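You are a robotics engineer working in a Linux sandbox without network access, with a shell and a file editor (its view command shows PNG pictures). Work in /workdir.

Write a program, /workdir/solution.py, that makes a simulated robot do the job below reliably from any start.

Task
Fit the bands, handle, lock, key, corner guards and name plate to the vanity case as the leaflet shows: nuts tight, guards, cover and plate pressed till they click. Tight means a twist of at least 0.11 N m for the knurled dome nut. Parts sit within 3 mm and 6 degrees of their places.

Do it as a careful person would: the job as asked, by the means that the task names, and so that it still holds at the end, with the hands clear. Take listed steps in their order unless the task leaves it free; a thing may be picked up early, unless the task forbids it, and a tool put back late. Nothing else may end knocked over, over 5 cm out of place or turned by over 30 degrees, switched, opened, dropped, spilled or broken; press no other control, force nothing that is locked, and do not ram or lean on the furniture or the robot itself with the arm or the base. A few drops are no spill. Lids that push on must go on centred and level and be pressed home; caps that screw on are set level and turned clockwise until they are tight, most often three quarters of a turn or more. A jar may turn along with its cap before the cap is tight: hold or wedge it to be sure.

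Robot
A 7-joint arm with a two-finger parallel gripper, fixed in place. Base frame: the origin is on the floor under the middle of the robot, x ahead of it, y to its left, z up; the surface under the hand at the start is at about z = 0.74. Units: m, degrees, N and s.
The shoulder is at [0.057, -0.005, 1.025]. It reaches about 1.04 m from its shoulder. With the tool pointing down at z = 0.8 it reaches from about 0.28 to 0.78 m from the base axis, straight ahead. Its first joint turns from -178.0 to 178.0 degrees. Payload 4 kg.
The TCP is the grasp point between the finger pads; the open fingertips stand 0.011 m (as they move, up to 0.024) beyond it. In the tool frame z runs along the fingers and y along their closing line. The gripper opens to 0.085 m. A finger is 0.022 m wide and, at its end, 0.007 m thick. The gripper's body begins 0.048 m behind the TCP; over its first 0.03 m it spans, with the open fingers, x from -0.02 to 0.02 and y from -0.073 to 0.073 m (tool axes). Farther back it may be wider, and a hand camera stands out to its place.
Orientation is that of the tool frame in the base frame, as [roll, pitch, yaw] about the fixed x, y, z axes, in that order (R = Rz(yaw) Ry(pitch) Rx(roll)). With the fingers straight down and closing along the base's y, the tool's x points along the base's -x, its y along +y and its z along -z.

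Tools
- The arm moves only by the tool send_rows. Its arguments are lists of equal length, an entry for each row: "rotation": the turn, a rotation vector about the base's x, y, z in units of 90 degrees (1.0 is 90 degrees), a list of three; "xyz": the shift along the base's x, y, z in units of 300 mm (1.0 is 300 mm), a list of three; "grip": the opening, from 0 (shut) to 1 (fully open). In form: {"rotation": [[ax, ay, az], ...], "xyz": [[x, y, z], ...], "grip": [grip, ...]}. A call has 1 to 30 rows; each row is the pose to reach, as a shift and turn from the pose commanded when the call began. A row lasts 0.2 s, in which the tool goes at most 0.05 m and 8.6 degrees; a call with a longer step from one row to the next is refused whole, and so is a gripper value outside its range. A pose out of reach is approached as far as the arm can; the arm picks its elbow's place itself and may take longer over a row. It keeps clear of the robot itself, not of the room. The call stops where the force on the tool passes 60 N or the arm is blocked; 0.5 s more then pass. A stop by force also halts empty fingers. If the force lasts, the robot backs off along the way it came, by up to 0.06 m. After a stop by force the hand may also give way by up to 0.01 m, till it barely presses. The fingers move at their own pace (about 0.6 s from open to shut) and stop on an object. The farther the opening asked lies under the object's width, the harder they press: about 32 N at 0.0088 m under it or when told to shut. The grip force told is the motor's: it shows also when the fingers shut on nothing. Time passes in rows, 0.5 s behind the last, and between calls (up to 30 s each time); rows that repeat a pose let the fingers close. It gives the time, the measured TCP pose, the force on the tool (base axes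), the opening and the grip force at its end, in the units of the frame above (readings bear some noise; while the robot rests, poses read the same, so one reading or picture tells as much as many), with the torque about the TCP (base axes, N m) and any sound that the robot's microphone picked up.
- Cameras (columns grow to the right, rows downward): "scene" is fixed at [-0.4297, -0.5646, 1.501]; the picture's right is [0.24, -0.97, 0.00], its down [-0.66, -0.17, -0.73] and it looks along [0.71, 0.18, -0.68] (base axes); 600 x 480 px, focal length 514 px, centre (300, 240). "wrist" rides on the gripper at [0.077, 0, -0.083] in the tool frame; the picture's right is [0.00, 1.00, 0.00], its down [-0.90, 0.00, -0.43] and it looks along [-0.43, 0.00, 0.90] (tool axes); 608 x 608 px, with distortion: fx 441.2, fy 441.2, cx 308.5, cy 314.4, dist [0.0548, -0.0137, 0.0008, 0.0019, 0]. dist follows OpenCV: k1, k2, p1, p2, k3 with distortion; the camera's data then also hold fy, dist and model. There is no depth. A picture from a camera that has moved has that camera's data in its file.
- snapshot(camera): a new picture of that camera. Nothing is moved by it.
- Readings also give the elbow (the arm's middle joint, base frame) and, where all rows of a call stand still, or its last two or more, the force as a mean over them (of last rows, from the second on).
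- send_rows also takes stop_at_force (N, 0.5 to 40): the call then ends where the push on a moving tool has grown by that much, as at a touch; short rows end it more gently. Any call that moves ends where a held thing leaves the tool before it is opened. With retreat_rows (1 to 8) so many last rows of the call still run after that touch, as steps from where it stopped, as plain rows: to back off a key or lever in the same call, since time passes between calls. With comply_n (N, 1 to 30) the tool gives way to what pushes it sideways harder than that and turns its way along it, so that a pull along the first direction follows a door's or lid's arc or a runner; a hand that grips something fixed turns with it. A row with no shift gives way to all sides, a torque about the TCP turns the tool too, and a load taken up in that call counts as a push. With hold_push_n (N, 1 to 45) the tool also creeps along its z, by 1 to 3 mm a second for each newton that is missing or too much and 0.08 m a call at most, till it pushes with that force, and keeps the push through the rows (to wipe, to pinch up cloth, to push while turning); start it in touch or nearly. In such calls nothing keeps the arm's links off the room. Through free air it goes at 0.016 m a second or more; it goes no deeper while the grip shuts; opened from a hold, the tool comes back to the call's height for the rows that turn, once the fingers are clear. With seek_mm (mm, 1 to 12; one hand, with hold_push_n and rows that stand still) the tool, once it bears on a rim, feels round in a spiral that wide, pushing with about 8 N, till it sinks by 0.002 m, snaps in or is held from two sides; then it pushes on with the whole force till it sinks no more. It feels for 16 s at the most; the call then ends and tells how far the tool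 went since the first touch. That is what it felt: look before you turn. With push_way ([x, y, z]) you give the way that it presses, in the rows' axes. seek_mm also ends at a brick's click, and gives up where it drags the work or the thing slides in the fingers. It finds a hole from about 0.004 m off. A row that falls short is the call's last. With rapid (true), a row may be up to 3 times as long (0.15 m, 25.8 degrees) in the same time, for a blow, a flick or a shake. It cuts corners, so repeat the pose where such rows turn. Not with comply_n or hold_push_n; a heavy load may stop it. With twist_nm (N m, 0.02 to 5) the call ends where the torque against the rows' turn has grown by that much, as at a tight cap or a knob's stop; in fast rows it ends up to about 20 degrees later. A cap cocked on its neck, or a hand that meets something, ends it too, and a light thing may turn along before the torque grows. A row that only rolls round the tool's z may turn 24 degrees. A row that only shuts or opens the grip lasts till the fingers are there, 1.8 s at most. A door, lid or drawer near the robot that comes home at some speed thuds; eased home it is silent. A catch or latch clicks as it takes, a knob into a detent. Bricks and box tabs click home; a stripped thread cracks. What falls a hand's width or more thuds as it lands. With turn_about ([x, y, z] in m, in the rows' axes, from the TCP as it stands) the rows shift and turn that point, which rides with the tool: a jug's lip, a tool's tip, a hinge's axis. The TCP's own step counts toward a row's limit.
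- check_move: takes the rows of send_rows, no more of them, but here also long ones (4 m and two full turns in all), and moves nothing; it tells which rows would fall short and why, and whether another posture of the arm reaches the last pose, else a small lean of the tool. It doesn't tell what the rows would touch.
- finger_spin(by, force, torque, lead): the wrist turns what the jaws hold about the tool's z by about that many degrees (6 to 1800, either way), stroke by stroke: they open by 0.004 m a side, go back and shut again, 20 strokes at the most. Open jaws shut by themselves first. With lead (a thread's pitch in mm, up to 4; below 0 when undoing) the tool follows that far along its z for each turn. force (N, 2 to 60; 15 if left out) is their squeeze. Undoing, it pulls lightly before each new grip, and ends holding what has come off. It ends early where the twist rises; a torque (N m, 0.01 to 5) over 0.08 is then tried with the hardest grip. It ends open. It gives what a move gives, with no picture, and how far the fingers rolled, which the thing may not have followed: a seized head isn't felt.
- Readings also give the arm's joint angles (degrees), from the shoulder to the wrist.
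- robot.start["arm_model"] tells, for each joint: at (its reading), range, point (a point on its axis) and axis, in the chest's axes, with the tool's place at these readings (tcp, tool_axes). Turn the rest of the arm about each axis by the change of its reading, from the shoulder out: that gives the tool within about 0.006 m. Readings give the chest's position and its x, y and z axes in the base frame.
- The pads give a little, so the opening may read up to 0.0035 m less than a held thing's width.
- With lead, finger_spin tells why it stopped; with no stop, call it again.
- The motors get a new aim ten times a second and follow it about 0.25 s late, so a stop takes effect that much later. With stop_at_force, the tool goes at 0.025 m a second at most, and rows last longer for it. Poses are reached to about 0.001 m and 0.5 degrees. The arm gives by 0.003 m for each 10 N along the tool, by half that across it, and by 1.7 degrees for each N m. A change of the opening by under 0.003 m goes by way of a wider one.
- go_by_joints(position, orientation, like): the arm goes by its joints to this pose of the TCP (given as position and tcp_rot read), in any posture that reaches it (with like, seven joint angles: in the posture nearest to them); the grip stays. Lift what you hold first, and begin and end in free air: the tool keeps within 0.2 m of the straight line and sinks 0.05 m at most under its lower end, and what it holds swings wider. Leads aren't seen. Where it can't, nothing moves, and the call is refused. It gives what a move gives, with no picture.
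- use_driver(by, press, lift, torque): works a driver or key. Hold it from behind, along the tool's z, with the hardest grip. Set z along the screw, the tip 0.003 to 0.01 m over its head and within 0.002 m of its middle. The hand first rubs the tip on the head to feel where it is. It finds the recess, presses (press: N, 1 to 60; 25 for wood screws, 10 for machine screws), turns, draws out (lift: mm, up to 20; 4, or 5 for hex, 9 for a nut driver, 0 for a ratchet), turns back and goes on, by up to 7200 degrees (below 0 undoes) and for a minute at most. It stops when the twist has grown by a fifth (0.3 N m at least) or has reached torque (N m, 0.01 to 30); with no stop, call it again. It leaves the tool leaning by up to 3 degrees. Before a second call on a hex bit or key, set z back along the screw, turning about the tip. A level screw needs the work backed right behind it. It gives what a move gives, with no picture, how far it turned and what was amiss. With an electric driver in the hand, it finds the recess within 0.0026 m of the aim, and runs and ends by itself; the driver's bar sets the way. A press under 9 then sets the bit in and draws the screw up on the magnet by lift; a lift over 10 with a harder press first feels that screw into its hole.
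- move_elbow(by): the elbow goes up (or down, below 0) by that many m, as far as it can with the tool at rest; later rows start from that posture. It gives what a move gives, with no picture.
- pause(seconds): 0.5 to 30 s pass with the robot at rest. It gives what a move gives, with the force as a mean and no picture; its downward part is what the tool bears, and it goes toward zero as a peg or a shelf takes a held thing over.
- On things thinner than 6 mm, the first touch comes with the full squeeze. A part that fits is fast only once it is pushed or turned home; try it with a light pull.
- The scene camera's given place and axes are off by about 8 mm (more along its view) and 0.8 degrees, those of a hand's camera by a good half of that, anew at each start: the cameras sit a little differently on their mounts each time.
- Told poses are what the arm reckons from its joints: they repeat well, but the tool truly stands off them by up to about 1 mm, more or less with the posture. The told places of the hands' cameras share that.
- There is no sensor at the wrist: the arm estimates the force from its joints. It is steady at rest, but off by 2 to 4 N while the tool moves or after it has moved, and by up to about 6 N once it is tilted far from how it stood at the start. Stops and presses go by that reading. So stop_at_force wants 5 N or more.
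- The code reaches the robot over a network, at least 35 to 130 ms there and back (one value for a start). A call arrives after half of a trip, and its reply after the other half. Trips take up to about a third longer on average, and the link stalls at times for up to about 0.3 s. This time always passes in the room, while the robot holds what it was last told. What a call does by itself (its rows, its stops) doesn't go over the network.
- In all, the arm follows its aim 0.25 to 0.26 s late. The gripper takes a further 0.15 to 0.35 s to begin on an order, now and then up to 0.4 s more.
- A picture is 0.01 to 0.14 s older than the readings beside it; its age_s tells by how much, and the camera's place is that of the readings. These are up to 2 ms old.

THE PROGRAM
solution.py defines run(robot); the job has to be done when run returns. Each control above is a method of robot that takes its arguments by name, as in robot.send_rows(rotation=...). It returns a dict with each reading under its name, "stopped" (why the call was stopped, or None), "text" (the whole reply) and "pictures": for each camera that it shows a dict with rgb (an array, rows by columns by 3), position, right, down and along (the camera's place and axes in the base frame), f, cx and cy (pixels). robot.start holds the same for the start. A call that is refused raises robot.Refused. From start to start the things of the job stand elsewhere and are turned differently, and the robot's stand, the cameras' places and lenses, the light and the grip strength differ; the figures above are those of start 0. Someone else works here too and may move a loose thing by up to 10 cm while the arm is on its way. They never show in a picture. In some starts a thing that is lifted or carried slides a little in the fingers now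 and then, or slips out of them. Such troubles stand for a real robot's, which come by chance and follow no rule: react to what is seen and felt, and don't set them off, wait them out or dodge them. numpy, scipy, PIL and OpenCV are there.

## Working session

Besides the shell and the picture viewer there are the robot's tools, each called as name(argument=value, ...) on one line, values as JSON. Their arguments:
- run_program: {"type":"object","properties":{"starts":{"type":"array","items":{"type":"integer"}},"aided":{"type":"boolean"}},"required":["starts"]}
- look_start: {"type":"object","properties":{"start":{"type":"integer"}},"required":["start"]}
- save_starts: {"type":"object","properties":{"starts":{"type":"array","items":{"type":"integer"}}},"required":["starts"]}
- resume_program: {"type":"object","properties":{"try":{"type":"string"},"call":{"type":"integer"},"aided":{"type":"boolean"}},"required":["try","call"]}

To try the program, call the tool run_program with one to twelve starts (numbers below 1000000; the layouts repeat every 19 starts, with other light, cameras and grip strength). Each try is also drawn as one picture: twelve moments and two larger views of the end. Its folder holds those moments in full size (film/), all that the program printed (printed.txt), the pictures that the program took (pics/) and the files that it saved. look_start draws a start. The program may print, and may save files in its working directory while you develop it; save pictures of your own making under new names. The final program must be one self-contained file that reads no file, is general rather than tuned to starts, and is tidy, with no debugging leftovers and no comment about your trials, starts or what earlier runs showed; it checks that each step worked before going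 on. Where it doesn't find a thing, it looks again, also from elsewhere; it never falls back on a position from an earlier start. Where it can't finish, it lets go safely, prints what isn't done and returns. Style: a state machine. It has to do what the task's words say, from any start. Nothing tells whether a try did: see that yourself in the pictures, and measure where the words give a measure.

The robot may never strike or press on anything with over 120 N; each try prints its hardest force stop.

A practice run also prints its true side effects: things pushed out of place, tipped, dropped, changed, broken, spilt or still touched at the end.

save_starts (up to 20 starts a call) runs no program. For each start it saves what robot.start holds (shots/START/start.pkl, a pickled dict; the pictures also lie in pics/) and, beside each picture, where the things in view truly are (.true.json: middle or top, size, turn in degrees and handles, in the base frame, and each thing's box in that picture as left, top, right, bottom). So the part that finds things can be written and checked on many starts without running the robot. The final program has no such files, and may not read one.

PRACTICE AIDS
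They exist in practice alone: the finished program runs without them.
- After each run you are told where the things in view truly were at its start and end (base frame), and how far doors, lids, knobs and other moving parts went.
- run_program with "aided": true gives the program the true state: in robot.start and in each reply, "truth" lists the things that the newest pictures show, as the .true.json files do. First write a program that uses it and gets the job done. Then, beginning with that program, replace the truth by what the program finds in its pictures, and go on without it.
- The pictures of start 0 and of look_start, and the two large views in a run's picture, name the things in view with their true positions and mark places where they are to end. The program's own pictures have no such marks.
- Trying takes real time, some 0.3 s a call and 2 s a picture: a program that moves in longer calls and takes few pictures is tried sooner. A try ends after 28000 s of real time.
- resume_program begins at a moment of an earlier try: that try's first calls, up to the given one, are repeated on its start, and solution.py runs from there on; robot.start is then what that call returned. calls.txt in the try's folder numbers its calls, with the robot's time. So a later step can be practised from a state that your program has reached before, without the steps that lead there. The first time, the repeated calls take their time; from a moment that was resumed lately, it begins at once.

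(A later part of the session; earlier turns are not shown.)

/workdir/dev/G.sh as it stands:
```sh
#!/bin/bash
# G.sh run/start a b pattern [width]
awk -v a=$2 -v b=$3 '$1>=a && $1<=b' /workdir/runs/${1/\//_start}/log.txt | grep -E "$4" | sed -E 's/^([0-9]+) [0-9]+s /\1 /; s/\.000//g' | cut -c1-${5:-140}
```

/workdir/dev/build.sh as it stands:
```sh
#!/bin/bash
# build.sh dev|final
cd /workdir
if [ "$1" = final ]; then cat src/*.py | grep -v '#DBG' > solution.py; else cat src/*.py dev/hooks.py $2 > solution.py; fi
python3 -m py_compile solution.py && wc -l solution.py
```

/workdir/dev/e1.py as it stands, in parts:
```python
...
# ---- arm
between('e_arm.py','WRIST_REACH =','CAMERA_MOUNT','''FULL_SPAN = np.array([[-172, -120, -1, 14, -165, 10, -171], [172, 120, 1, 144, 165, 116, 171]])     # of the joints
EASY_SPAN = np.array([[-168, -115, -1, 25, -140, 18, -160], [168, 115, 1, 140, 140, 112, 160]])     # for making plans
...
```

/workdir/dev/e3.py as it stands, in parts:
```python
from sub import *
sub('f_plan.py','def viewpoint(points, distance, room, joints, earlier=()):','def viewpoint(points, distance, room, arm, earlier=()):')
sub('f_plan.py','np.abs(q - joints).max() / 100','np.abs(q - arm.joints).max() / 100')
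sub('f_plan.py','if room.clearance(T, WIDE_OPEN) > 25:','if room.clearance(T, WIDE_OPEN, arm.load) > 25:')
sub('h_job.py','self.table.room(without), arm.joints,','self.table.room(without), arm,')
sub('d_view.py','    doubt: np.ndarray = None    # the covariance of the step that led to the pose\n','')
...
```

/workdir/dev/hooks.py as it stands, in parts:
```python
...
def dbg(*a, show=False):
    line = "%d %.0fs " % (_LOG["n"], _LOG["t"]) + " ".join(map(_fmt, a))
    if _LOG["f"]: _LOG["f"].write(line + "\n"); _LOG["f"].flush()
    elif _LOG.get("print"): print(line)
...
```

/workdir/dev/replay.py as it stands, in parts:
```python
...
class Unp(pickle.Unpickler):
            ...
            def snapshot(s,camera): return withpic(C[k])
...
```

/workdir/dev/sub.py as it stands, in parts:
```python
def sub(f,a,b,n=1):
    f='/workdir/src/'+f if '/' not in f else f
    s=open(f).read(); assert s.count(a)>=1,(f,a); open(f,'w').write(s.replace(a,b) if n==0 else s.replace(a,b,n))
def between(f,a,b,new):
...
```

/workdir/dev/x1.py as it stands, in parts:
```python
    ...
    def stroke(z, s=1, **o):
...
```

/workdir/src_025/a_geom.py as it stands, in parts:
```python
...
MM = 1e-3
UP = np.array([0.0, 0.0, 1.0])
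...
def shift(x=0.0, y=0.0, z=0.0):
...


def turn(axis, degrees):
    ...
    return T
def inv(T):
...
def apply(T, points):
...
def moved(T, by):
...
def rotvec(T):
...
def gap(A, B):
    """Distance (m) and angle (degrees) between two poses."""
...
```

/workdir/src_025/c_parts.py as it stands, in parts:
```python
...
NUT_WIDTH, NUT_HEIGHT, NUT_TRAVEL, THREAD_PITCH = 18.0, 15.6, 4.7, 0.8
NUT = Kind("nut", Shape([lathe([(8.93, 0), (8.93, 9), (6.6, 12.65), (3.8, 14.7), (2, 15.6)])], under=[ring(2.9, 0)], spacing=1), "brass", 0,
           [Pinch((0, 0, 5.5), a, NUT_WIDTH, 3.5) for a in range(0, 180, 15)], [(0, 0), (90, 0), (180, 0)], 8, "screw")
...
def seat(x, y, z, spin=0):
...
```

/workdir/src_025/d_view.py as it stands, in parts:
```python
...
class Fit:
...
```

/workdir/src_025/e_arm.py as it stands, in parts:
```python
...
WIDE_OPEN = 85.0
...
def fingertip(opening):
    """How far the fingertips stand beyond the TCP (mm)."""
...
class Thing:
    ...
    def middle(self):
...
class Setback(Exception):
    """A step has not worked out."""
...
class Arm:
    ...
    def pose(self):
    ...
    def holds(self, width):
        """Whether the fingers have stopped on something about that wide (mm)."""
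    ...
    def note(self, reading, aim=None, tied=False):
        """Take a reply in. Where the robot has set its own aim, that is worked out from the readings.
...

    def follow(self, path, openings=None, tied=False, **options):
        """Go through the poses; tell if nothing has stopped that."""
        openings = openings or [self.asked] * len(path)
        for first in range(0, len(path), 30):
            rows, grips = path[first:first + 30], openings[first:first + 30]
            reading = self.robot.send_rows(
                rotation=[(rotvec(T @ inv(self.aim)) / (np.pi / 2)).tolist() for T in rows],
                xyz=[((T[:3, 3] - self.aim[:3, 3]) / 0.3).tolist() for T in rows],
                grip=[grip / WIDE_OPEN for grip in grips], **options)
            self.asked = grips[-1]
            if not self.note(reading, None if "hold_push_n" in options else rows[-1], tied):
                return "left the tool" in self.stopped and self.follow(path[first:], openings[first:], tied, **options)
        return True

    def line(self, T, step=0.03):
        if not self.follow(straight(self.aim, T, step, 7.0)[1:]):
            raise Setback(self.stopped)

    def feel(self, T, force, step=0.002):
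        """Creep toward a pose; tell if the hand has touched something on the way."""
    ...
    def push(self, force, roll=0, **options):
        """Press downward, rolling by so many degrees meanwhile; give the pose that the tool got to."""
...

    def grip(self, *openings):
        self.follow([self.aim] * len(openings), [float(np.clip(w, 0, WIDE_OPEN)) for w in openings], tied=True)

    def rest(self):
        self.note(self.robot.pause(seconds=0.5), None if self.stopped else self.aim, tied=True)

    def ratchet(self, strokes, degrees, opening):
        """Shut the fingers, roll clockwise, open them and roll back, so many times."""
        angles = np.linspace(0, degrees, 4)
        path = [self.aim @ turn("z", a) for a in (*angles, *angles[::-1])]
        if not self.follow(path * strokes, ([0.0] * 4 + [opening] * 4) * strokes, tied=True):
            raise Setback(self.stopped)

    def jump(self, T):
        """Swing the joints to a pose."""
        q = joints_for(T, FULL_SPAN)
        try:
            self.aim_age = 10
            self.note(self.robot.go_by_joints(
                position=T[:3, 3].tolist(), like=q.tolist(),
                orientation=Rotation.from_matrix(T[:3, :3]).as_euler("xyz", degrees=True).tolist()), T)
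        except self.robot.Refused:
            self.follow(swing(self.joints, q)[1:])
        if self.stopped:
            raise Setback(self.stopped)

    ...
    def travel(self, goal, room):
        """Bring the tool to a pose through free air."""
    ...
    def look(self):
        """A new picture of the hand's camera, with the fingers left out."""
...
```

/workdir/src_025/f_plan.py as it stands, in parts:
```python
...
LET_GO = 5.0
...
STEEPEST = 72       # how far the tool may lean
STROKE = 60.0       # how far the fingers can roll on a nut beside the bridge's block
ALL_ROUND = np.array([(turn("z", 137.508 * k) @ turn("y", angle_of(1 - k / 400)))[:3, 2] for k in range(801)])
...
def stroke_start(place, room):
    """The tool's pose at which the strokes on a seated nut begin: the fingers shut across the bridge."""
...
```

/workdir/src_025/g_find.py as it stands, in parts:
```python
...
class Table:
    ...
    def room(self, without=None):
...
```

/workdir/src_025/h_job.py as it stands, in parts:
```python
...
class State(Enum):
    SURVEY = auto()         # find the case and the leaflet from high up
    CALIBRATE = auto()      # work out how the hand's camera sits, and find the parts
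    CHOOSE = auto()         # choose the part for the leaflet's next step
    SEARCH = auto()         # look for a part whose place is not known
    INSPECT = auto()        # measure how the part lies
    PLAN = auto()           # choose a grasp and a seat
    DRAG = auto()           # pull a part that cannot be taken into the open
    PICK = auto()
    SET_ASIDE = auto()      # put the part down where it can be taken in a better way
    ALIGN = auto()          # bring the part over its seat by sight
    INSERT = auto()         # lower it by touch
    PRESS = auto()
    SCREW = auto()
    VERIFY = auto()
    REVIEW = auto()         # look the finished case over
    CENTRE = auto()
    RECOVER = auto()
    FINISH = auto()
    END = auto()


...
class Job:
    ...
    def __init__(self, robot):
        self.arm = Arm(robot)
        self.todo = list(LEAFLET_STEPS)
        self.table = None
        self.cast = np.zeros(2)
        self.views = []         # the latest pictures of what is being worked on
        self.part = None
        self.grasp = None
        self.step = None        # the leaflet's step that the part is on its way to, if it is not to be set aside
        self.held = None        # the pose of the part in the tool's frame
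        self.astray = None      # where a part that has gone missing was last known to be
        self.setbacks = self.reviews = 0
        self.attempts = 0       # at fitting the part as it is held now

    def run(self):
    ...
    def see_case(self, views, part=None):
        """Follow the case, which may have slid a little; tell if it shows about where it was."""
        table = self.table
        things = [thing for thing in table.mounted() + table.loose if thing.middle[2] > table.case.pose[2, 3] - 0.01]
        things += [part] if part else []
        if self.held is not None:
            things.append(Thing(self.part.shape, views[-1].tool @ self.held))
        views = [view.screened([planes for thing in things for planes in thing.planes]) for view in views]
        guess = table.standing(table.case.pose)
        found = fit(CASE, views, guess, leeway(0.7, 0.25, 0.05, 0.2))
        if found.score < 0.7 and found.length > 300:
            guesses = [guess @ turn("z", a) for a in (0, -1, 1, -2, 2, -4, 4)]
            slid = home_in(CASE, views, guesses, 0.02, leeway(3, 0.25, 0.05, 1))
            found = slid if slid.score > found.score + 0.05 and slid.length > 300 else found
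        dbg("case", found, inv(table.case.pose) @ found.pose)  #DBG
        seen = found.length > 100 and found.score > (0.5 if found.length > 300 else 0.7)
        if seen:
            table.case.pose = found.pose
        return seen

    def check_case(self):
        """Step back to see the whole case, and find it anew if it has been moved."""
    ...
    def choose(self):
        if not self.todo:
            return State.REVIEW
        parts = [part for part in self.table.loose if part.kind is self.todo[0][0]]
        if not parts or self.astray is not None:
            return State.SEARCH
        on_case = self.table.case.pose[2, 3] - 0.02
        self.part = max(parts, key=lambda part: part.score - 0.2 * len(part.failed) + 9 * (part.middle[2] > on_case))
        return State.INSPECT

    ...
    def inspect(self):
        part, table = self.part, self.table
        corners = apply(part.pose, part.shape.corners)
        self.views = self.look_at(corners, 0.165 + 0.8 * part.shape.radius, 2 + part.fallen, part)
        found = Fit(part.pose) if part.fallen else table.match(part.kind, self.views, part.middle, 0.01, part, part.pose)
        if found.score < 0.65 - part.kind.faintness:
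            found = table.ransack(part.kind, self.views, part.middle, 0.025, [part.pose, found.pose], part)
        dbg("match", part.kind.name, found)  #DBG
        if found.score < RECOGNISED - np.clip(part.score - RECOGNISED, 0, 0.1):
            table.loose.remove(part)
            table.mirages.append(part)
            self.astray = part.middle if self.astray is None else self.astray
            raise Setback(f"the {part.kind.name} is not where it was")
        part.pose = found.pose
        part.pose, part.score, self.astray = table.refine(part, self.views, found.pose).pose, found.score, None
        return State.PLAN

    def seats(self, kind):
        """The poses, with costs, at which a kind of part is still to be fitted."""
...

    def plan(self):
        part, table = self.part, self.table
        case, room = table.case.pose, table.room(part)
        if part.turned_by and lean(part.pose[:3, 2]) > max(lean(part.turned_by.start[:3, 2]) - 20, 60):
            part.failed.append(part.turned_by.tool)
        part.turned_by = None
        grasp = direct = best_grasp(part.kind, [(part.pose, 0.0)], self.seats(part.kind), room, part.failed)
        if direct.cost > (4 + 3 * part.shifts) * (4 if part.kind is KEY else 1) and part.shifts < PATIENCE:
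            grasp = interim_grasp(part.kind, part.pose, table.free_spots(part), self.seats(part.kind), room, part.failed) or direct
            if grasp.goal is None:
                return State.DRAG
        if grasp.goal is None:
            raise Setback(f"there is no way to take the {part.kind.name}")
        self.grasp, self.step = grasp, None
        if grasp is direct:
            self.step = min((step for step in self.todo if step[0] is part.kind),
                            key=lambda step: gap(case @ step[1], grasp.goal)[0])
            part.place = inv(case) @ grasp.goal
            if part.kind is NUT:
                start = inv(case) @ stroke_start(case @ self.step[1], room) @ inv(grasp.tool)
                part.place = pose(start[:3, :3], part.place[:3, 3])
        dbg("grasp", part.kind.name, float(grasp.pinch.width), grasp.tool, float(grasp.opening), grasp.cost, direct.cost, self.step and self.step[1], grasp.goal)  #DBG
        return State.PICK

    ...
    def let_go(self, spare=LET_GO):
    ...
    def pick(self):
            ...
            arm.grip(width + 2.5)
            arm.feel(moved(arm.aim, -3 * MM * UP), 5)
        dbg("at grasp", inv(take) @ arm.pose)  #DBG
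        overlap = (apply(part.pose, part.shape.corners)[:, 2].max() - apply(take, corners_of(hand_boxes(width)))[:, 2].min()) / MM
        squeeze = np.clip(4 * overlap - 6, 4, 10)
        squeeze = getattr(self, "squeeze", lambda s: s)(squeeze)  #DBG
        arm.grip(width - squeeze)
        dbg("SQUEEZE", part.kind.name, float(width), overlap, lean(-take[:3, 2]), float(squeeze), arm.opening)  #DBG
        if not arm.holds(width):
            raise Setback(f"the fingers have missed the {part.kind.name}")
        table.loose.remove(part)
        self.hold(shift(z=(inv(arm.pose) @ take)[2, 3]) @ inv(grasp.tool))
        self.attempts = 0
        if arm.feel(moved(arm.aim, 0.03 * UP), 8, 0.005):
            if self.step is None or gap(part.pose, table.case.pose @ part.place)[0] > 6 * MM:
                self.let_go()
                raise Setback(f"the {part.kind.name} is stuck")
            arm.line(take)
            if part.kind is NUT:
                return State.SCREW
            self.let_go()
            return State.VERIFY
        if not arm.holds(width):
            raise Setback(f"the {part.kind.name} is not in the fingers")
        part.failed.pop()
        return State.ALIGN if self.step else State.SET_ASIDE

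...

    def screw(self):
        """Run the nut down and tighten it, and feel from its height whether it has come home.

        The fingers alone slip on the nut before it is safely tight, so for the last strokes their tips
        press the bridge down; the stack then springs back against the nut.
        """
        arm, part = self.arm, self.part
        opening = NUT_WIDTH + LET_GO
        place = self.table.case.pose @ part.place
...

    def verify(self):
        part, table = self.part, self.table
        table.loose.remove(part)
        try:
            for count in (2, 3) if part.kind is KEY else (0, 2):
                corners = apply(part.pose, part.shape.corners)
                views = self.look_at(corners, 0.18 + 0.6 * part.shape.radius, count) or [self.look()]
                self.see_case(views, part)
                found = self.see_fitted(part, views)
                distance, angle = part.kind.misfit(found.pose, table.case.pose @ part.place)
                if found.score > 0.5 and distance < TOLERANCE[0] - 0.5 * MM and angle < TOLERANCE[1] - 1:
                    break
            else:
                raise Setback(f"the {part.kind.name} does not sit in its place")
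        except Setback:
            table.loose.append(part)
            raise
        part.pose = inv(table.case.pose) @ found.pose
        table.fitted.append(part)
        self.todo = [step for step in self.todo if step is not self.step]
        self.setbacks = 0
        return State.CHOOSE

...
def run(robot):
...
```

```bash
cd /workdir && cat dev/sub.py && cat > /tmp/e.py <<'EOF'
from sub import *
between('e_arm.py','    def follow(self, path','    def line(self','''    def send(self, rows, openings, tied=False, **options):
        """Go through up to 30 poses; tell if nothing has stopped that."""
        reading = self.robot.send_rows(rotation=[(rotvec(T @ inv(self.aim)) / (np.pi / 2)).tolist() for T in rows],
                                       xyz=[((T[:3, 3] - self.aim[:3, 3]) / 0.3).tolist() for T in rows],
                                       grip=[opening / WIDE_OPEN for opening in openings], **options)
        self.asked = openings[-1]
        return self.note(reading, None if "hold_push_n" in options else rows[-1], tied)

    def follow(self, path, **options):
        """Go through the poses; tell if nothing has stopped that."""
        while path:
            rows = path[:30]
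            if self.send(rows, [self.asked] * len(rows), **options):
                path = path[30:]
            elif "left the tool" in self.stopped:
                path = path[np.argmin([np.dot(gap(T, self.pose), (200, 1)) for T in rows]):]
            else:
                return False
        return True

''')
between('e_arm.py','    def grip(self','    def rest(','''    def grip(self, opening):
        self.asked = float(np.clip(opening, 0, WIDE_OPEN))
        self.follow([self.aim], tied=True)

''')
between('e_arm.py','    def ratchet(self','    def jump(','''    def ratchet(self, start, strokes, degrees, opening):
        """From this pose, shut the fingers, roll clockwise, open them and roll back; tell if nothing has stopped that.

        All joints take part in a roll, so the tool would stray in a faster one.
        """
        rolls = [start @ turn("z", a) for a in np.linspace(0, degrees, 5)]
        return self.follow([start], tied=True) and self.send(
            (rolls + rolls[::-1]) * strokes, ([0.0] * len(rolls) + [opening] * len(rolls)) * strokes, tied=True)

''')
sub('f_plan.py','STROKE = 60.0 ','STROKE = 48.0 ')
sub('h_job.py','''    SCREW = auto()
''','''    SCREW = auto()          # run a nut down its stud
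    TIGHTEN = auto()
''')
sub('h_job.py','''        self.astray = None      #''','''        self.slack = 0.0        # how far (mm) the nut still has to go down
        self.astray = None      #''')
between('h_job.py','    def screw(self','    def verify(','''    def over_nut(self, height):
        """The tool's pose at the start of a stroke on a nut that is so high (mm) over its seat."""
        place = self.table.case.pose @ self.part.place
        return pose((place @ self.grasp.tool)[:3, :3], apply(place, (fingertip(NUT_WIDTH) + 2.5 + height) * MM * UP))

    def straddle(self, height):
        """Bring the open fingers down round the nut by sight, since the case slides a little as it is worked on."""
        arm = self.arm
        if not self.see_case([self.look()]):
            self.check_case()
        arm.grip(NUT_WIDTH + LET_GO)
        arm.travel(self.over_nut(height + 20), self.table.room())
        if arm.feel(self.over_nut(height), 8, 0.004) and gap(arm.pose, self.over_nut(height))[0] > 3 * MM:
            raise Setback("the fingers do not go round the nut")

    def screw(self):
        """Start the nut on its thread and run it down, with some strokes to spare."""
        arm = self.arm
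        if self.held is not None:
            arm.push(4, STROKE)
            self.let_go()
            self.slack = NUT_TRAVEL
        self.straddle(self.slack)
        for height in np.arange(self.slack, -THREAD_PITCH / 4, -THREAD_PITCH * 3 * STROKE / 360):
            if not arm.ratchet(self.over_nut(max(height, 0)), 3, STROKE, NUT_WIDTH + LET_GO):
                break
            getattr(self, "probe", int)()  #DBG
        arm.grip(NUT_WIDTH + LET_GO)
        arm.line(moved(arm.aim, 0.035 * UP), step=0.012)
        return State.TIGHTEN

    def tighten(self):
        """Tighten the nut, and feel from its height over the bridge whether it has come home.

        The fingers alone slip on the nut before it is safely tight, so for these strokes their tips
        press the bridge down; the stack then springs back against the nut.
        """
        arm, part = self.arm, self.part
        self.straddle(0)
        levels = []
        for _ in range(3):
            arm.push(5)
            arm.grip(0)
            levels.append(arm.push(8, STROKE)[2, 3])
            arm.grip(NUT_WIDTH + LET_GO)
            arm.follow([self.over_nut(2) @ turn("z", a) for a in np.linspace(STROKE, 0, 7)], tied=True)
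            getattr(self, "probe", int)()  #DBG
        arm.line(self.over_nut(30), step=0.012)
        arm.grip(0)
        arm.feel(self.over_nut(8), 5, 0.003)
        before, self.slack = self.slack, (arm.push(5)[2, 3] - np.median(levels)) / MM - NUT_HEIGHT
        dbg("nut rest", self.slack, (np.array(levels) - self.over_nut(0)[2, 3]) / MM)  #DBG
        arm.line(self.over_nut(35), step=0.012)
        arm.grip(NUT_WIDTH + LET_GO)
        part.pose = self.table.case.pose @ part.place @ shift(z=max(self.slack, 0) * MM)
        stalled = before - self.slack < 0.25
        if -1.3 < self.slack < (1 if stalled else 0.1):
            return State.VERIFY
        if stalled or self.slack < 0:
            raise Setback("the nut has not taken the thread")
        return State.SCREW

''')
between('h_job.py','''        if grasp is direct:
''','''        dbg("grasp"''','''        if grasp is direct:
            self.assign(grasp.goal)
''')
sub('h_job.py','''    def plan(self):
''','''    def assign(self, goal):
        """Note which of the leaflet's steps a seat belongs to; a nut is to arrive there turned for the first stroke."""
        part, case = self.part, self.table.case.pose
        part.place = inv(case) @ goal
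        self.step = min((step for step in self.todo if step[0] is part.kind), key=lambda step: gap(step[1], part.place))
        if part.kind is NUT:
            start = inv(case) @ stroke_start(case @ self.step[1], self.table.room(part)) @ inv(self.grasp.tool)
            part.place = pose(start[:3, :3], part.place[:3, 3])

    def plan(self):
''')
between('h_job.py','''            if self.step is None or gap(part.pose''','''        if not arm.holds(width):
            raise Setback(f"the {part.kind.name} is not in the fingers")
        part.failed.pop()''','''            arm.line(take)
            self.let_go()
            goal = min((T for T, _ in self.seats(part.kind)), key=lambda T: np.dot(gap(T, part.pose), (1 / MM, 0.1)))
            if self.step is None or gap(goal, part.pose)[0] > 7 * MM:
                raise Setback(f"the {part.kind.name} is stuck")
            self.assign(goal)
            self.slack = np.inf
            return State.TIGHTEN if part.kind is NUT else State.VERIFY
''')
sub('h_job.py','''        found = Fit(part.pose) if part.fallen else''','''        if table.on_case(part):
            self.see_case(self.views)
        found = Fit(part.pose) if part.fallen else''')
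sub('h_job.py','''        on_case = self.table.case.pose[2, 3] - 0.02
        self.part = max(parts, key=lambda part: part.score - 0.2 * len(part.failed) + 9 * (part.middle[2] > on_case))''',
'''        self.part = max(parts, key=lambda part: part.score - 0.2 * len(part.failed) + 9 * self.table.on_case(part))''')
EOF
./py /tmp/e.py; grep -n "follow(\|grip(.*,.*)" src/*.py | grep -v "def " | cut -c1-150; sed -n '/^class Table/,$p' src/g_find.py
```

```text
def sub(f,a,b,n=1):
    f='/workdir/src/'+f if '/' not in f else f
    s=open(f).read(); assert s.count(a)>=1,(f,a); open(f,'w').write(s.replace(a,b) if n==0 else s.replace(a,b,n))
def between(f,a,b,new):
    "replace from the start of a up to (not including) b"
    f='/workdir/src/'+f if '/' not in f else f
    s=open(f).read(); i=s.index(a); j=s.index(b,i+1) if b else len(s); open(f,'w').write(s[:i]+new+s[j:])
src/e_arm.py:234:        if not self.follow(straight(self.aim, T, step, 7.0)[1:]):
src/e_arm.py:239:        return not self.follow(straight(self.aim, T, step)[1:], stop_at_force=force)
src/e_arm.py:244:        self.follow([self.aim @ turn("z", a) for a in angles], hold_push_n=force, push_way=[0, 0, -1], **options)
src/e_arm.py:248:            self.follow([reached], tied=True)
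src/e_arm.py:253:        self.follow([self.aim], tied=True)
src/e_arm.py:264:        return self.follow([start], tied=True) and self.send(
src/e_arm.py:276:            self.follow(swing(self.joints, q)[1:])
src/e_arm.py:335:        if not self.follow(path):
src/h_job.py:366:            arm.follow([moved(arm.aim, -1.5 * MM * UP)], tied=True)
src/h_job.py:559:            arm.follow([self.over_nut(2) @ turn("z", a) for a in np.linspace(STROKE, 0, 7)], tied=True)
src/h_job.py:648:                arm.grip(max(arm.opening + 4, self.grasp and self.grasp.opening or 0))
class Table:
    """What is known of the things on the table."""

    def __init__(self, case):
        self.case = Thing(CASE_BODY, case)
        self.level = case[2, 3] - CASE_SIZE[2] * MM
        self.trays, self.loose, self.fitted = [], [], []
        self.fixtures = [Thing(ROBOT_STAND, shift(*SHOULDER))]
        self.bare = None
        self.mirages = []       # parts that a closer look has not borne out

    def standing(self, T):
        """The pose next to T in which the case stands level on the table."""
        return shift(*T[:2, 3], self.level + CASE_SIZE[2] * MM) @ turn("z", heading(T[:3, 0]))

    def mounted(self, without=None):
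        return [Thing(part.shape, self.case.pose @ part.pose) for part in self.fitted if part is not without]

    def room(self, without=None):
        things = [self.case, *self.fixtures, *self.trays, *self.loose, *self.mounted(without)]
        return Room(self.level, [thing for thing in things if thing is not without])

    def unblocked(self, views, middle, radius, without=None):
        """The pictures that face a place, with all that may stand before it as screens."""
        things = [t for t in (self.case, *self.fixtures, *self.loose, *self.mounted()) if t is not without]
        things += [Thing(KEY_RACK, tray.pose) for tray in self.trays if tray.shape is BLOCK_TRAY]
        return [view.screened(screens(things, view.eye, middle, radius)) for view in views
                if view.shows(view.project(middle + ring(radius / 2, 0, sides=6))).any()]

    def ground(self, places):
        """The heights of what things at these places would lie on."""
        feet, height = places * (1, 1, 0) + (self.level + 4 * MM) * UP, 0
        for thing, top in ((self.case, CASE_SIZE[2]), *((tray, 9) for tray in self.trays)):
            height = np.maximum(height, top * (depth_outside(thing.planes[0], feet) < 0))
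        return self.level + height * MM

    def overlap(self, kind, T, without):
        """How deep (mm) a part at T would be in the table or in other things."""
        corners, cores = apply(T, kind.shape.corners), apply(T, kind.shape.cores)
        depths = [self.level - corners[:, 2].min()]
        depths += [-depth_outside(thing.planes[0], corners).min() for thing in (self.case, *self.fixtures)]
        for part, thing in zip(self.loose + self.fitted, self.loose + self.mounted()):
            mistakable = part in self.fitted or part.kind.material == kind.material
            if mistakable and part is not without and part.kind is not HOLDERS.get(kind):
                depths += [0.02 for planes in thing.planes if depth_outside(planes, cores).min() < -0.5 * MM]
        return max(depths) / MM

    def merit(self, kind, views, found):
        """How well a fit explains the pictures: by its edges, and by filling a patch of its material."""
        fill, overlap = [], []
        for view, material in itertools.product(views, [kind.material] + ["dim"] * (kind is BARREL)):
            cover = view.cover_of([apply(found.pose, solid) for solid in kind.shape.solids]) & view.open
            patch = view.material(material)
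            both = np.count_nonzero(cover & patch)
            around = cv2.dilate(cover, np.ones((15, 15), np.uint8)) & patch
            fill.append(both / (np.count_nonzero(cover) + 1))
            overlap.append(both / (np.count_nonzero(cover | around) + 1))
        return (2 * found.score + max(overlap)) / 3 * min(max(fill) / 0.6, 1)

    def best_fit(self, kind, views, starts, without, by_edges):
        """The best of the fits from these poses; by_edges tells whether they will do without the right colour."""
        fits = [right_way_up(kind, views, fit(kind.shape, views, T, leeway(6, 6, 6, 8), (10, 8, 5, 3, 2))) for T in starts]
        longest = max([found.score * found.length for found in fits] + [1])
        for found in fits:
            unusual = lean(found.pose[:3, 2]) > kind.rests[0][0] + 35
            found.raw = found.score  #DBG
            found.score = (max(self.merit(kind, views, found), by_edges * (found.score + kind.faintness - 0.2))
                           - 0.25 * (1 - found.score * found.length / longest) - 0.02 * unusual
                           - max(self.overlap(kind, found.pose, without) - 4, 0) / 30)
        self.last_fits = fits  #DBG
        return max(fits, key=lambda f: f.score, default=Fit(np.eye(4)))

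    def alike(self, kind, place, radius, without):
        """The known parts near a place that are of the same material as a kind."""
        return [thing for part, thing in zip(self.loose + self.fitted, self.loose + self.mounted())
                if part.kind.material == kind.material and part is not without
                and np.linalg.norm(thing.middle - place) < radius + thing.shape.radius]

    def match(self, kind, views, place, radius, without=None, hint=None, lead=None):
        """The best fit of a kind of part that lies as the hint has it, or at rest within the radius of a place."""
        views = self.unblocked(views, place, kind.shape.radius + radius, without)
        foot = shift(*place[:2], self.ground(place))
        views = best_views(kind.shape, foot @ kind.lying(0, 0) if hint is None else hint, views, 3)
        if not views:
            return Fit(foot)
        lead = lead or views[0]
        step = min(15, round(0.3 / kind.shape.radius))
        slack = 2 * round(0.0016 * lead.scale(place)) + 1
        alike = self.alike(kind, place, radius + kind.shape.radius, without)
        unexplained = lead.open & ~lead.halo_of([solid for thing in alike for solid in thing.solids]) if alike else None
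        starts = [] if hint is None else [hint]
        for rests, count in ((kind.rests[:1], 2), (kind.rests[1:], 3)):
            guesses = [foot @ turn("z", a) @ kind.lying(tilt, side) for tilt, side in rests
                       for a in range(0, 360 if tilt % 180 else int(kind.symmetry) or 1, step)]
            starts += [start.pose for start in search(kind.shape, lead, guesses, radius, slack, count, unexplained)]
        return self.best_fit(kind, views, starts, without, hint is not None)

    def ransack(self, kind, views, place, radius, hints=(), without=None):
        """The best fit of a kind of part within the radius of a place, however it lies and whatever it lies on."""
        shape, room = kind.shape, self.room(without)
        views = self.unblocked(views, place, shape.radius + radius, without)
        step = max(0.0014, shape.radius / 40)
        columns = np.dstack(np.meshgrid(*[np.arange(-radius, radius, step)] * 2, 0.0)).reshape(-1, 3)
        columns = columns[np.linalg.norm(columns, axis=1) < radius] + place * (1, 1, 0)
        places = (columns + np.arange(self.level + MM, self.level + 0.15, 2 * step)[:, None, None] * UP).reshape(-1, 3)
        rise = places[:, 2] - self.ground(places)
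        propped = cKDTree(room.points).query(places, distance_upper_bound=shape.radius + 0.003)[0] < 1
        places = places[(rise > 0) & (propped | (rise < np.median(np.ptp(shape.corners, axis=0)) / 2 + 0.012))]
        if not views:
            return Fit(shift(*place))
        bare = [view.without_edges_of([*room.things, Thing(CASE, self.case.pose)]) for view in views]
        loose = [solid for part in self.loose if part is not without for solid in part.solids]
        patches = [view.material(kind.material) & ~view.halo_of(loose) & (kind is not KEY) for view in views]
        starts = [start.pose for start in hunt(shape, bare, patches, kind.attitudes(), places, self.level, 16)]
        starts += [T for T in hints if np.linalg.norm((apply(T, shape.middle) - place)[:2]) < radius]
        return self.best_fit(kind, bare if kind is KEY else views, starts, without, kind is KEY)

    def refine(self, part, views, guess):
        """The pose of a loose part, taken to lie flat unless the pictures speak against it."""
        views = self.unblocked(views, part.middle, part.shape.radius, part)
        guesses = [guess @ shift(y=y * MM) for y in {KEY: (0, -2, 2), BAND: (0, -4, 4, -8, 8)}.get(part.kind, [0])]
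        free = max((fit(part.shape, views, T, leeway(2, 2, 4, 4), (5, 3, 2, 2)) for T in guesses), key=lambda f: f.score)
        up = free.pose[:3, :3] @ max(part.kind.resting_ups, key=lambda up: up @ free.pose[2, :3])
        middle = shift(*apply(free.pose, part.shape.middle))
        level = middle @ righting(up) @ inv(middle) @ free.pose
        flat = fit(part.shape, views, level, leeway(2, 2, 0.02, 4), (4, 3, 2))
        foot = min(apply(flat.pose, part.shape.corners), key=itemgetter(2))
        rise = foot[2] - self.ground(foot)
        options = [(free.score, free), (flat.score + 0.03 * (lean(up) < 10), flat)]
        if rise < 0 or rise < 4 * MM and np.ptp(apply(flat.pose, part.shape.corners)[:, 2]) < 5 * MM:
            grounded = fit(part.shape, views, moved(flat.pose, -rise * UP), leeway(2, 0.01, 0.02, 4), (4, 3, 2))
            options.append((grounded.score + 0.06, grounded))
        dbg("refine", *[option[1] for option in options])  #DBG
        shot(views[0], [(part.shape, free.pose)], "refine")  #DBG
        return max(options, key=itemgetter(0))[1]

    def blots(self, views, material):
        """The patches of a material that no known thing accounts for."""
        known = [solid for thing in (*self.fixtures, *self.loose, *self.mounted()) for solid in thing.solids]
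        known += [apply(self.case.pose, solid) for solid in CASE_TRIM]
        found = []
        for view in views:
            ahead = [solid for solid in known if apply(inv(view.camera), solid)[:, 2].max() > 0.05]
            mask = view.material(material) & ~view.halo_of(ahead)
            count, labels, stats, centres = cv2.connectedComponentsWithStats(mask)
            for k in range(1, count):
                place = view.on_level(centres[k], self.case.pose[2, 3] + 0.008)
                if self.ground(place) < self.level + 0.05:
                    place = view.on_level(centres[k], self.level + 0.015)
                scale = np.linalg.norm(place - view.eye) / view.focal[0]
                size, area = np.hypot(*stats[k, 2:4]) * scale, stats[k, 4] * (scale / MM) ** 2
                if area > 90 and size < 0.35 and self.over_table(place):
                    cut = np.any(cv2.dilate(np.uint8(labels == k), None) > view.open)
                    found.append((scale + cut, Blot(view, np.nonzero(labels == k), place, size, area)))
        return [blot for _, blot in sorted(found, key=cost_of)]

    def outlying(self, places, wings=0.0):
        """How far places are outside the area between the case, the trays and the leaflet, drawn out by wings."""
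        standing = np.vstack([apply(t.pose, t.shape.corners) for t in (self.case, *self.trays, *self.fixtures[1:])])
        along = wings * unit(self.trays[0].middle - self.trays[-1].middle) if self.trays else 0
        rim = ConvexHull(np.vstack([standing + along, standing - along])[:, :2]).equations
        return (places[..., :2] @ rim[:, :2].T + rim[:, 2]).max(axis=-1)

    def over_table(self, place):
        near = np.linalg.norm(FLOOR_GRID[..., :2] - place[:2], axis=2) < 0.05
        within_reach = np.linalg.norm((place - SHOULDER)[:2]) < 1.0
        return within_reach and (self.outlying(place) < 0.01 or self.bare[near].mean() > 0.15)

    def free_spots(self, part):
        """A few places within easy reach where there is room for the part and the hand, with their costs."""
        inland = cv2.erode(np.uint8(self.bare), np.ones((9, 9), np.uint8)) > 0
        for tray in self.trays:
            inland |= depth_outside(tray.planes[0], FLOOR_GRID + (self.level + 4 * MM) * UP) < 0
        top = cv2.morphologyEx(np.uint8(self.bare | (self.outlying(FLOOR_GRID) < 0)), cv2.MORPH_CLOSE, np.ones((9, 9)))
        rim = np.minimum(cv2.distanceTransform(top, cv2.DIST_L2, 3) * CELL, 0.04 - self.outlying(FLOOR_GRID, 0.2))
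        inland &= rim > 0.07
        cells = FLOOR_GRID[inland] + (self.level + 4 * MM) * UP
        points = self.room(part).points
        space = cKDTree(points[:, :2]).query(cells[:, :2])[0] - min(part.shape.radius, 0.045)
        walls = cKDTree(points[points[:, 2] > self.level + 0.06, :2]).query(cells[:, :2])[0]
        for thing in (self.case, *self.fixtures):
            space[depth_outside(thing.planes[0], cells) < 0] = 0
        reach = np.linalg.norm((cells - SHOULDER)[:, :2], axis=1)
        cost = ((reach - 0.5) / 0.16) ** 2 + 0.02 / np.maximum(space, 1e-4) + (0.07 / (walls + 1e-4)) ** 2
        cost += ((0.08 + part.shape.radius) / rim[inland]) ** 2
        spots = []
        while len(spots) < 4 and cost.min(initial=9) < 7:
            cell = cells[cost.argmin()]
            spots.append((np.r_[cell[:2], self.ground(cell)], cost.min()))
            cost[np.linalg.norm(cells - cell, axis=1) < 0.09] = 9
        return spots

    def shifts_for(self, part):
        """The shifts that take a part neither up a step nor toward the table's edge."""
        shifts = np.vstack([ring(radius, 0, sides=18) for radius in (0.02, 0.04, 0.07)])
        return shifts[(self.ground(part.middle + shifts) <= self.ground(part.middle))
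                      & (self.outlying(part.middle + shifts) < max(self.outlying(part.middle), -0.02))]

    def missing(self, kind):
        return (sum(k is kind for k, _ in LEAFLET_STEPS)
                - sum(part.kind is kind for part in self.loose + self.fitted))

    def look_on_trays(self, views):
        """Add the parts that stand in places of their own on a tray."""
        for kind in TRAY_SEATS:
            for tray, place in self.tray_seats(kind):
                found = fit(kind.shape, [view.screened(tray.planes) for view in views], place, leeway(1.5, 0.5, 2, 2), (4, 3, 2))
                if found.score + kind.faintness > RECOGNISED and found.length > 40:
                    self.admit(Part(kind.shape, found.pose, kind, found.score + kind.faintness))

    def tray_seats(self, kind):
        return [(tray, tray.pose @ TRAY_SEATS[kind]) for tray in self.trays if tray.shape is BLOCK_TRAY and kind in TRAY_SEATS]

    def likely_places(self, kind, views):
        """Where blots of a kind's material lie, those most like it in size first, and how far off it may be."""
        places = []
        for blot in sorted(self.blots(views, kind.material), key=lambda blot: abs(np.log(blot.size / kind.shape.radius / 2))):
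            if all(np.linalg.norm(blot.place - place) > radius + kind.shape.radius / 2 for place, radius in places):
                places.append((blot.place, min(abs(blot.size / 2 - kind.shape.radius) + 0.025, 0.065)))
        return places

    def seek(self, kind, views, place, hints):
        """Add the likeliest part of a kind that is not yet known, from close pictures of a place."""
        hints = [*hints, *(T for _, T in self.tray_seats(kind))]
        near = [(other, radius) for other, radius in self.likely_places(kind, views)
                if 0.05 < np.linalg.norm((other - place)[:2]) < 0.25]
        parts = []
        for middle, radius in [(place, 0.065), *near[:3]]:
            if all(part.score < 0.7 for part in parts):
                found = self.ransack(kind, views, middle, radius, hints)
                dbg("ransack", kind.name, found)  #DBG
                parts.append(Part(kind.shape, found.pose, kind, found.score))
        for part in sorted(parts, key=lambda part: -part.score):
            if part.score > RECOGNISED and self.admit(part):
                break

    def take_stock(self, views):
        """Add the parts that show in the pictures and are not yet known."""
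        for material in ("brass", "dark", "leather", "steel", "label"):
            kinds = [kind for kind in dict.fromkeys(k for k, _ in LEAFLET_STEPS[len(self.fitted):]) if kind.material == material]
            if any(self.missing(kind) > 0 for kind in kinds):
                tried = []
                while self.recognise(views, kinds, self.blots(views, material), tried):
                    pass
        self.loose.sort(key=lambda part: part.score)
        for part in list(self.loose):
            if self.missing(part.kind) < 0:
                self.loose.remove(part)

    def recognise(self, views, kinds, blots, tried):
        """Add the parts that the blots turn out to be, and note the places of the other blots as tried."""
        new = []
        for blot in blots:
            if blot.lies_on(new) or sum(np.linalg.norm(blot.place - place) < 0.02 for place in tried) > 1:
                continue
            fits = [(self.match(kind, views, blot.place, min(abs(blot.size / 2 - kind.shape.radius) + 0.015, 0.08),
                                lead=blot.view), kind)
                    for kind in kinds if blot.area > 0.12 * (kind.shape.radius / MM) ** 2]
            found, kind = max(fits, key=lambda item: item[0].score, default=(Fit(None), None))
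            if found.score > RECOGNISED and self.admit(Part(kind.shape, found.pose, kind, found.score)):
                new.append(self.loose[-1])
            else:
                tried.append(blot.place)
        return new

    def admit(self, part):
        """Add a part, unless another is there already or closer looks have spoken against it."""
        def near(other):
            return np.linalg.norm(other.middle - part.middle) < 0.012

        doubts = sum(near(other) and other.kind is part.kind for other in self.mirages)
        if any(map(near, self.loose)) or doubts and part.score < RECOGNISED + 0.12 * doubts:
            return False
        self.loose.append(part)
        return True


RECOGNISED = 0.5
```

```bash
cd /workdir && cat > /tmp/e.py <<'EOF'
from sub import *
between('h_job.py','    def assign(self','    def plan(','''    def assign(self, goal):
        """Note the seat that the part is meant for, and the leaflet's step that goes with it."""
        part, case = self.part, self.table.case.pose
        part.place = inv(case) @ goal
        self.step = min((step for step in self.todo if step[0] is part.kind), key=lambda step: gap(step[1], part.place))
        if part.kind is NUT:
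            self.stroke = inv(case) @ stroke_start(case @ self.step[1], self.table.room(part))

''')
sub('h_job.py','''            self.assign(grasp.goal)
''','''            self.assign(grasp.goal)
            if part.kind is NUT:
                part.place = pose((self.stroke @ inv(grasp.tool))[:3, :3], part.place[:3, 3])
''')
sub('h_job.py','''        self.slack = 0.0 ''','''        self.stroke = None      # the tool's pose in the case's frame as it begins a stroke on the seated nut
        self.slack = 0.0 ''')
between('h_job.py','''        place = self.table.case.pose @ self.part.place
        return pose((place @ self.grasp.tool)''','''
    def straddle''','''        return moved(self.table.case.pose @ self.stroke, height * MM * UP)
''')
sub('h_job.py','''            arm.line(take)
            self.let_go()''','''            arm.feel(take, 8)
            self.let_go()''')
sub('h_job.py','if self.step is None or gap(goal, part.pose)[0] > 7 * MM:','if gap(goal, part.pose)[0] > 7 * MM:')
sub('g_find.py','''    def mounted(self''','''    def on_case(self, thing):
        return thing.middle[2] > self.case.pose[2, 3] - 0.015

    def mounted(self''')
sub('h_job.py','''if thing.middle[2] > table.case.pose[2, 3] - 0.01]''','''if table.on_case(thing)]''')
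EOF
./py /tmp/e.py
cat > dev/x_screw.py <<'EOF'
def experiment(job):
    t0 = _time.time()
    def probe():
        r = job.arm.robot.snapshot(camera="wrist"); p = job.arm.pose[:3, 3]
        T = r.get("truth", [])
        nuts = [t for t in T if "nut" in t["name"] and np.linalg.norm(np.array(t["centre"])[:2] - p[:2]) < 0.02]
        dbg("PROBE", [(t["name"][:5], t.get("centre", t.get("top")), {k: v for k, v in t.items() if "turn" in k or "yaw" in k}) for t in nuts + [t for t in T if "case" in t["name"]][:1]], inv(job.over_nut(0)) @ job.arm.pose)
    job.probe = probe
    job.assign(job.table.case.pose @ job.part.place)
    job.part.place = pose((job.stroke @ inv(job.grasp.tool))[:3, :3], job.part.place[:3, 3])
    job.todo = [job.step]; job.first = State.ALIGN
    job.review = lambda: State.END
    job.run()
    dbg("real", _time.time() - t0)
EOF
dev/G.sh 025/21 660 672 '==' ; python3 dev/resume.py 025_start21 669 dev/x_screw.py; ls runs/025_start21; sed -n 668,672p runs/025_start21/calls.txt
```

```text
662 == ALIGN nut
669 == INSERT nut
671 == SCREW nut
2645 solution.py
state (669, 'INSERT')
calls.pkl
calls.txt
film
film.png
log.txt
pics
printed.txt
shots.pkl
solution.py
states.pkl
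668 1455.2 s send_rows
669 1455.3 s snapshot
670 1456.5 s send_rows
671 1458.3 s send_rows
672 1461.2 s send_rows
```

resume_program(try="025_start21", call=669, aided=true)

```text
start 21: the program ran to its end; ended at 1450 s after 0 calls; force stops 0; side effects: vc nut is still touched; picture: runs/026_start21/film.png
truly, at the start (base frame, m): red vanity case middle [0.522, -0.38, 0.794], turned -135.0 degrees; tan leather band middle [0.655, 0.084, 0.76], turned -131.0 degrees; tan leather band middle [0.616, 0.039, 0.76], turned -131.0 degrees; tan leather handle middle [0.47, -0.098, 0.77], turned 35.0 degrees; brass handle bridge middle [0.728, -0.195, 0.746], turned 121.0 degrees; brass handle bridge middle [0.491, -0.206, 0.746], turned 170.0 degrees; steel lock barrel middle [0.274, -0.23, 0.75], turned 76.0 degrees; small case key middle [0.123, -0.521, 0.767], turned -133.0 degrees; steel handle saddle middle [0.722, -0.046, 0.762], turned -131.0 degrees; steel handle saddle middle [0.758, -0.005, 0.762], turned -131.0 degrees; brass corner guard middle [0.267, -0.54, 0.758], turned -57.0 degrees; brass corner guard middle [0.167, -0.66, 0.749], turned 96.0 degrees; knurled dome nut middle [0.169, -0.536, 0.757], turned -146.0 degrees; knurled dome nut middle [0.081, -0.516, 0.757], turned 6.0 degrees; knurled dome nut middle [0.195, -0.443, 0.757], turned -97.0 degrees; knurled dome nut middle [0.147, -0.471, 0.757], turned -15.0 degrees
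truly, at the end (base frame, m): red vanity case middle [0.52, -0.377, 0.794], turned -134.0 degrees; tan leather band middle [0.472, -0.427, 0.827], turned -134.0 degrees; tan leather band middle [0.569, -0.327, 0.827], turned -134.0 degrees; tan leather handle middle [0.519, -0.378, 0.856], turned -134.0 degrees; brass handle bridge middle [0.57, -0.327, 0.843], turned -134.0 degrees; brass handle bridge middle [0.473, -0.427, 0.843], turned 46.0 degrees; steel lock barrel middle [0.274, -0.23, 0.75], turned 76.0 degrees; small case key middle [0.123, -0.521, 0.767], turned -133.0 degrees; steel handle saddle middle [0.471, -0.427, 0.833], turned -134.0 degrees; steel handle saddle middle [0.569, -0.327, 0.833], turned -134.0 degrees; brass corner guard middle [0.477, -0.526, 0.823], turned -134.0 degrees; brass corner guard middle [0.668, -0.329, 0.823], turned -43.0 degrees; knurled dome nut middle [0.549, -0.307, 0.849], turned 36.0 degrees; knurled dome nut middle [0.491, -0.446, 0.861], turned -8.0 degrees; knurled dome nut middle [0.589, -0.346, 0.849], turned 9.0 degrees; knurled dome nut middle [0.452, -0.408, 0.849], turned -167.0 degrees
 state.name)  #DBG
                                                               ~~~~^^^^^^^^^^^^^^^^^^
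  File "solution.py", line 2605, in keep
    if _LOG["f"]: b = io.BytesIO(); P(b).dump(plain(job)); _LOG.setdefault("states", []).append((_LOG["n"], name, b.getvalue()))
                                    ~~~~~~~~~^^^^^^^^^^^^
AttributeError: Can't get local object 'experiment.<locals>.probe'
```

```bash
cd /workdir && sed -i 's/job.probe = probe/Job.probe = staticmethod(probe)/; s/job.review = lambda: State.END/Job.review = lambda s: State.END/' dev/x_screw.py && python3 dev/resume.py 025_start21 669 dev/x_screw.py
```

```text
2645 solution.py
state (669, 'INSERT')
```

resume_program(try="025_start21", call=669, aided=true)

```text
start 21: the program ran to its end; ended at 1685 s after 101 calls; force stops 0; side effects: none; picture: runs/027_start21/film.png
truly, at the start (base frame, m): red vanity case middle [0.522, -0.38, 0.794], turned -135.0 degrees; tan leather band middle [0.655, 0.084, 0.76], turned -131.0 degrees; tan leather band middle [0.616, 0.039, 0.76], turned -131.0 degrees; tan leather handle middle [0.47, -0.098, 0.77], turned 35.0 degrees; brass handle bridge middle [0.728, -0.195, 0.746], turned 121.0 degrees; brass handle bridge middle [0.491, -0.206, 0.746], turned 170.0 degrees; steel lock barrel middle [0.274, -0.23, 0.75], turned 76.0 degrees; small case key middle [0.123, -0.521, 0.767], turned -133.0 degrees; steel handle saddle middle [0.722, -0.046, 0.762], turned -131.0 degrees; steel handle saddle middle [0.758, -0.005, 0.762], turned -131.0 degrees; brass corner guard middle [0.267, -0.54, 0.758], turned -57.0 degrees; brass corner guard middle [0.167, -0.66, 0.749], turned 96.0 degrees; knurled dome nut middle [0.169, -0.536, 0.757], turned -146.0 degrees; knurled dome nut middle [0.081, -0.516, 0.757], turned 6.0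 degrees; knurled dome nut middle [0.195, -0.443, 0.757], turned -97.0 degrees; knurled dome nut middle [0.147, -0.471, 0.757], turned -15.0 degrees
truly, at the end (base frame, m): red vanity case middle [0.519, -0.377, 0.794], turned -135.0 degrees; tan leather band middle [0.471, -0.427, 0.827], turned -135.0 degrees; tan leather band middle [0.569, -0.327, 0.827], turned -135.0 degrees; tan leather handle middle [0.52, -0.376, 0.856], turned -135.0 degrees; brass handle bridge middle [0.57, -0.327, 0.843], turned -135.0 degrees; brass handle bridge middle [0.471, -0.427, 0.843], turned 46.0 degrees; steel lock barrel middle [0.274, -0.23, 0.75], turned 76.0 degrees; small case key middle [0.123, -0.521, 0.767], turned -133.0 degrees; steel handle saddle middle [0.47, -0.426, 0.833], turned -134.0 degrees; steel handle saddle middle [0.568, -0.327, 0.833], turned -134.0 degrees; brass corner guard middle [0.474, -0.526, 0.823], turned -135.0 degrees; brass corner guard middle [0.667, -0.33, 0.823], turned -44.0 degrees; knurled dome nut middle [0.548, -0.308, 0.849], turned 36.0 degrees; knurled dome nut middle [0.49, -0.447, 0.849], turned -179.0 degrees; knurled dome nut middle [0.588, -0.347, 0.849], turned 8.0 degrees; knurled dome nut middle [0.45, -0.407, 0.849], turned -164.0 degrees
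```

```bash
cd /workdir && dev/G.sh 027/21 0 999 'PROBE|==|SETB|rest|case|real|Error|line' 220
```

```text
0 == ALIGN nut
2 case Fit(0.89 1706 [519.7 -377.6 823.5 y-134.0 t0.0]) [0.05 -0.28 0.13 | 0.0 0.1 0.0]
5 case Fit(0.89 1155 [519.8 -377.7 823.3 y-134.0 t0.1]) [0.01 0.18 -0.19 | 0.0 -0.1 -0.0]
5 == INSERT nut
7 == SCREW nut
12 case Fit(0.95 1194 [519.5 -377.7 823.5 y-134.0 t0.0]) [0.24 -0.22 0.28 | 0.0 0.1 -0.0]
18 PROBE ((knurl (0.492 -0.447 0.853) {'yaw': 156.0}) (red v (0.520 -0.377 0.794) {'yaw': -134.0})) [0.17 0.68 -5.44 | 0.0 0.1 -0.2]
21 PROBE ((knurl (0.492 -0.447 0.853) {'yaw': 13.0}) (red v (0.520 -0.377 0.794) {'yaw': -134.0})) [-0.06 0.34 -4.44 | -0.1 -0.0 -0.2]
24 PROBE ((knurl (0.492 -0.447 0.852) {'yaw': -131.0}) (red v (0.520 -0.377 0.794) {'yaw': -134.0})) [0.04 0.30 -4.14 | 0.0 -0.0 -0.3]
27 PROBE ((knurl (0.491 -0.447 0.852) {'yaw': 86.0}) (red v (0.520 -0.377 0.794) {'yaw': -134.0})) [-0.19 -0.04 -4.04 | -0.1 -0.0 -0.1]
30 PROBE ((knurl (0.491 -0.447 0.852) {'yaw': -58.0}) (red v (0.520 -0.377 0.794) {'yaw': -134.0})) [-0.22 0.18 -3.94 | -0.2 -0.0 -0.3]
33 PROBE ((knurl (0.491 -0.447 0.851) {'yaw': 157.0}) (red v (0.520 -0.377 0.794) {'yaw': -134.0})) [0.01 0.52 -4.44 | -0.1 -0.0 -0.1]
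36 PROBE ((knurl (0.491 -0.447 0.851) {'yaw': 13.0}) (red v (0.520 -0.377 0.794) {'yaw': -134.0})) [-0.14 0.69 -3.54 | -0.2 -0.1 -0.4]
39 PROBE ((knurl (0.491 -0.447 0.851) {'yaw': -132.0}) (red v (0.520 -0.377 0.794) {'yaw': -134.0})) [-0.17 0.91 -3.04 | -0.1 -0.1 -0.3]
42 PROBE ((knurl (0.491 -0.447 0.850) {'yaw': 83.0}) (red v (0.520 -0.377 0.794) {'yaw': -134.0})) [-0.09 0.24 -3.14 | -0.1 -0.1 -0.2]
45 PROBE ((knurl (0.491 -0.447 0.850) {'yaw': -61.0}) (red v (0.520 -0.377 0.794) {'yaw': -134.0})) [-0.66 0.13 -2.14 | -0.1 0.4 -0.3]
48 PROBE ((knurl (0.491 -0.447 0.850) {'yaw': 154.0}) (red v (0.520 -0.377 0.794) {'yaw': -134.0})) [-0.37 0.66 -1.84 | -0.2 -0.0 -0.1]
51 PROBE ((knurl (0.491 -0.447 0.849) {'yaw': 12.0}) (red v (0.520 -0.377 0.794) {'yaw': -134.0})) [-0.72 0.57 -1.64 | -0.2 -0.1 -0.1]
54 PROBE ((knurl (0.491 -0.447 0.849) {'yaw': -133.0}) (red v (0.520 -0.377 0.794) {'yaw': -134.0})) [-0.66 0.45 -2.04 | -0.1 -0.0 -0.4]
57 PROBE ((knurl (0.491 -0.447 0.849) {'yaw': 82.0}) (red v (0.520 -0.377 0.794) {'yaw': -134.0})) [-0.54 0.19 -0.84 | -0.1 0.3 -0.1]
60 PROBE ((knurl (0.491 -0.447 0.849) {'yaw': -46.0}) (red v (0.520 -0.377 0.794) {'yaw': -134.0})) [-0.14 0.69 -1.04 | -0.2 -0.0 -0.1]
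63 PROBE ((knurl (0.491 -0.447 0.849) {'yaw': -49.0}) (red v (0.520 -0.377 0.794) {'yaw': -134.0})) [-0.07 0.02 -0.74 | 0.0 -0.1 -0.2]
65 == TIGHTEN nut
66 case Fit(0.92 1410 [519.1 -377.7 823.5 y-134.1 t0.0]) [0.24 -0.23 -0.04 | -0.0 -0.0 -0.2]
77 PROBE ((knurl (0.491 -0.447 0.848) {'yaw': -96.0}) (red v (0.520 -0.377 0.794) {'yaw': -134.0})) [-0.02 -0.68 1.65 | -0.1 -0.1 0.3]
85 PROBE ((knurl (0.491 -0.447 0.848) {'yaw': -142.0}) (red v (0.520 -0.377 0.794) {'yaw': -134.0})) [-0.18 -0.52 1.55 | -0.3 0.0 0.1]
93 PROBE ((knurl (0.491 -0.447 0.848) {'yaw': -179.0}) (red v (0.520 -0.377 0.794) {'yaw': -134.0})) [-0.01 -1.22 1.75 | -0.4 -0.2 0.1]
98 nut rest -0.400 [-1.147 -1.447 -1.447]
100 == VERIFY nut
101 case Fit(0.91 1321 [518.4 -377.4 823.3 y-134.4 t0.0]) [0.33 -0.77 -0.25 | 0.0 0.0 -0.3]
101 == CHOOSE ()
101 == REVIEW ()
101 real 640.458
```

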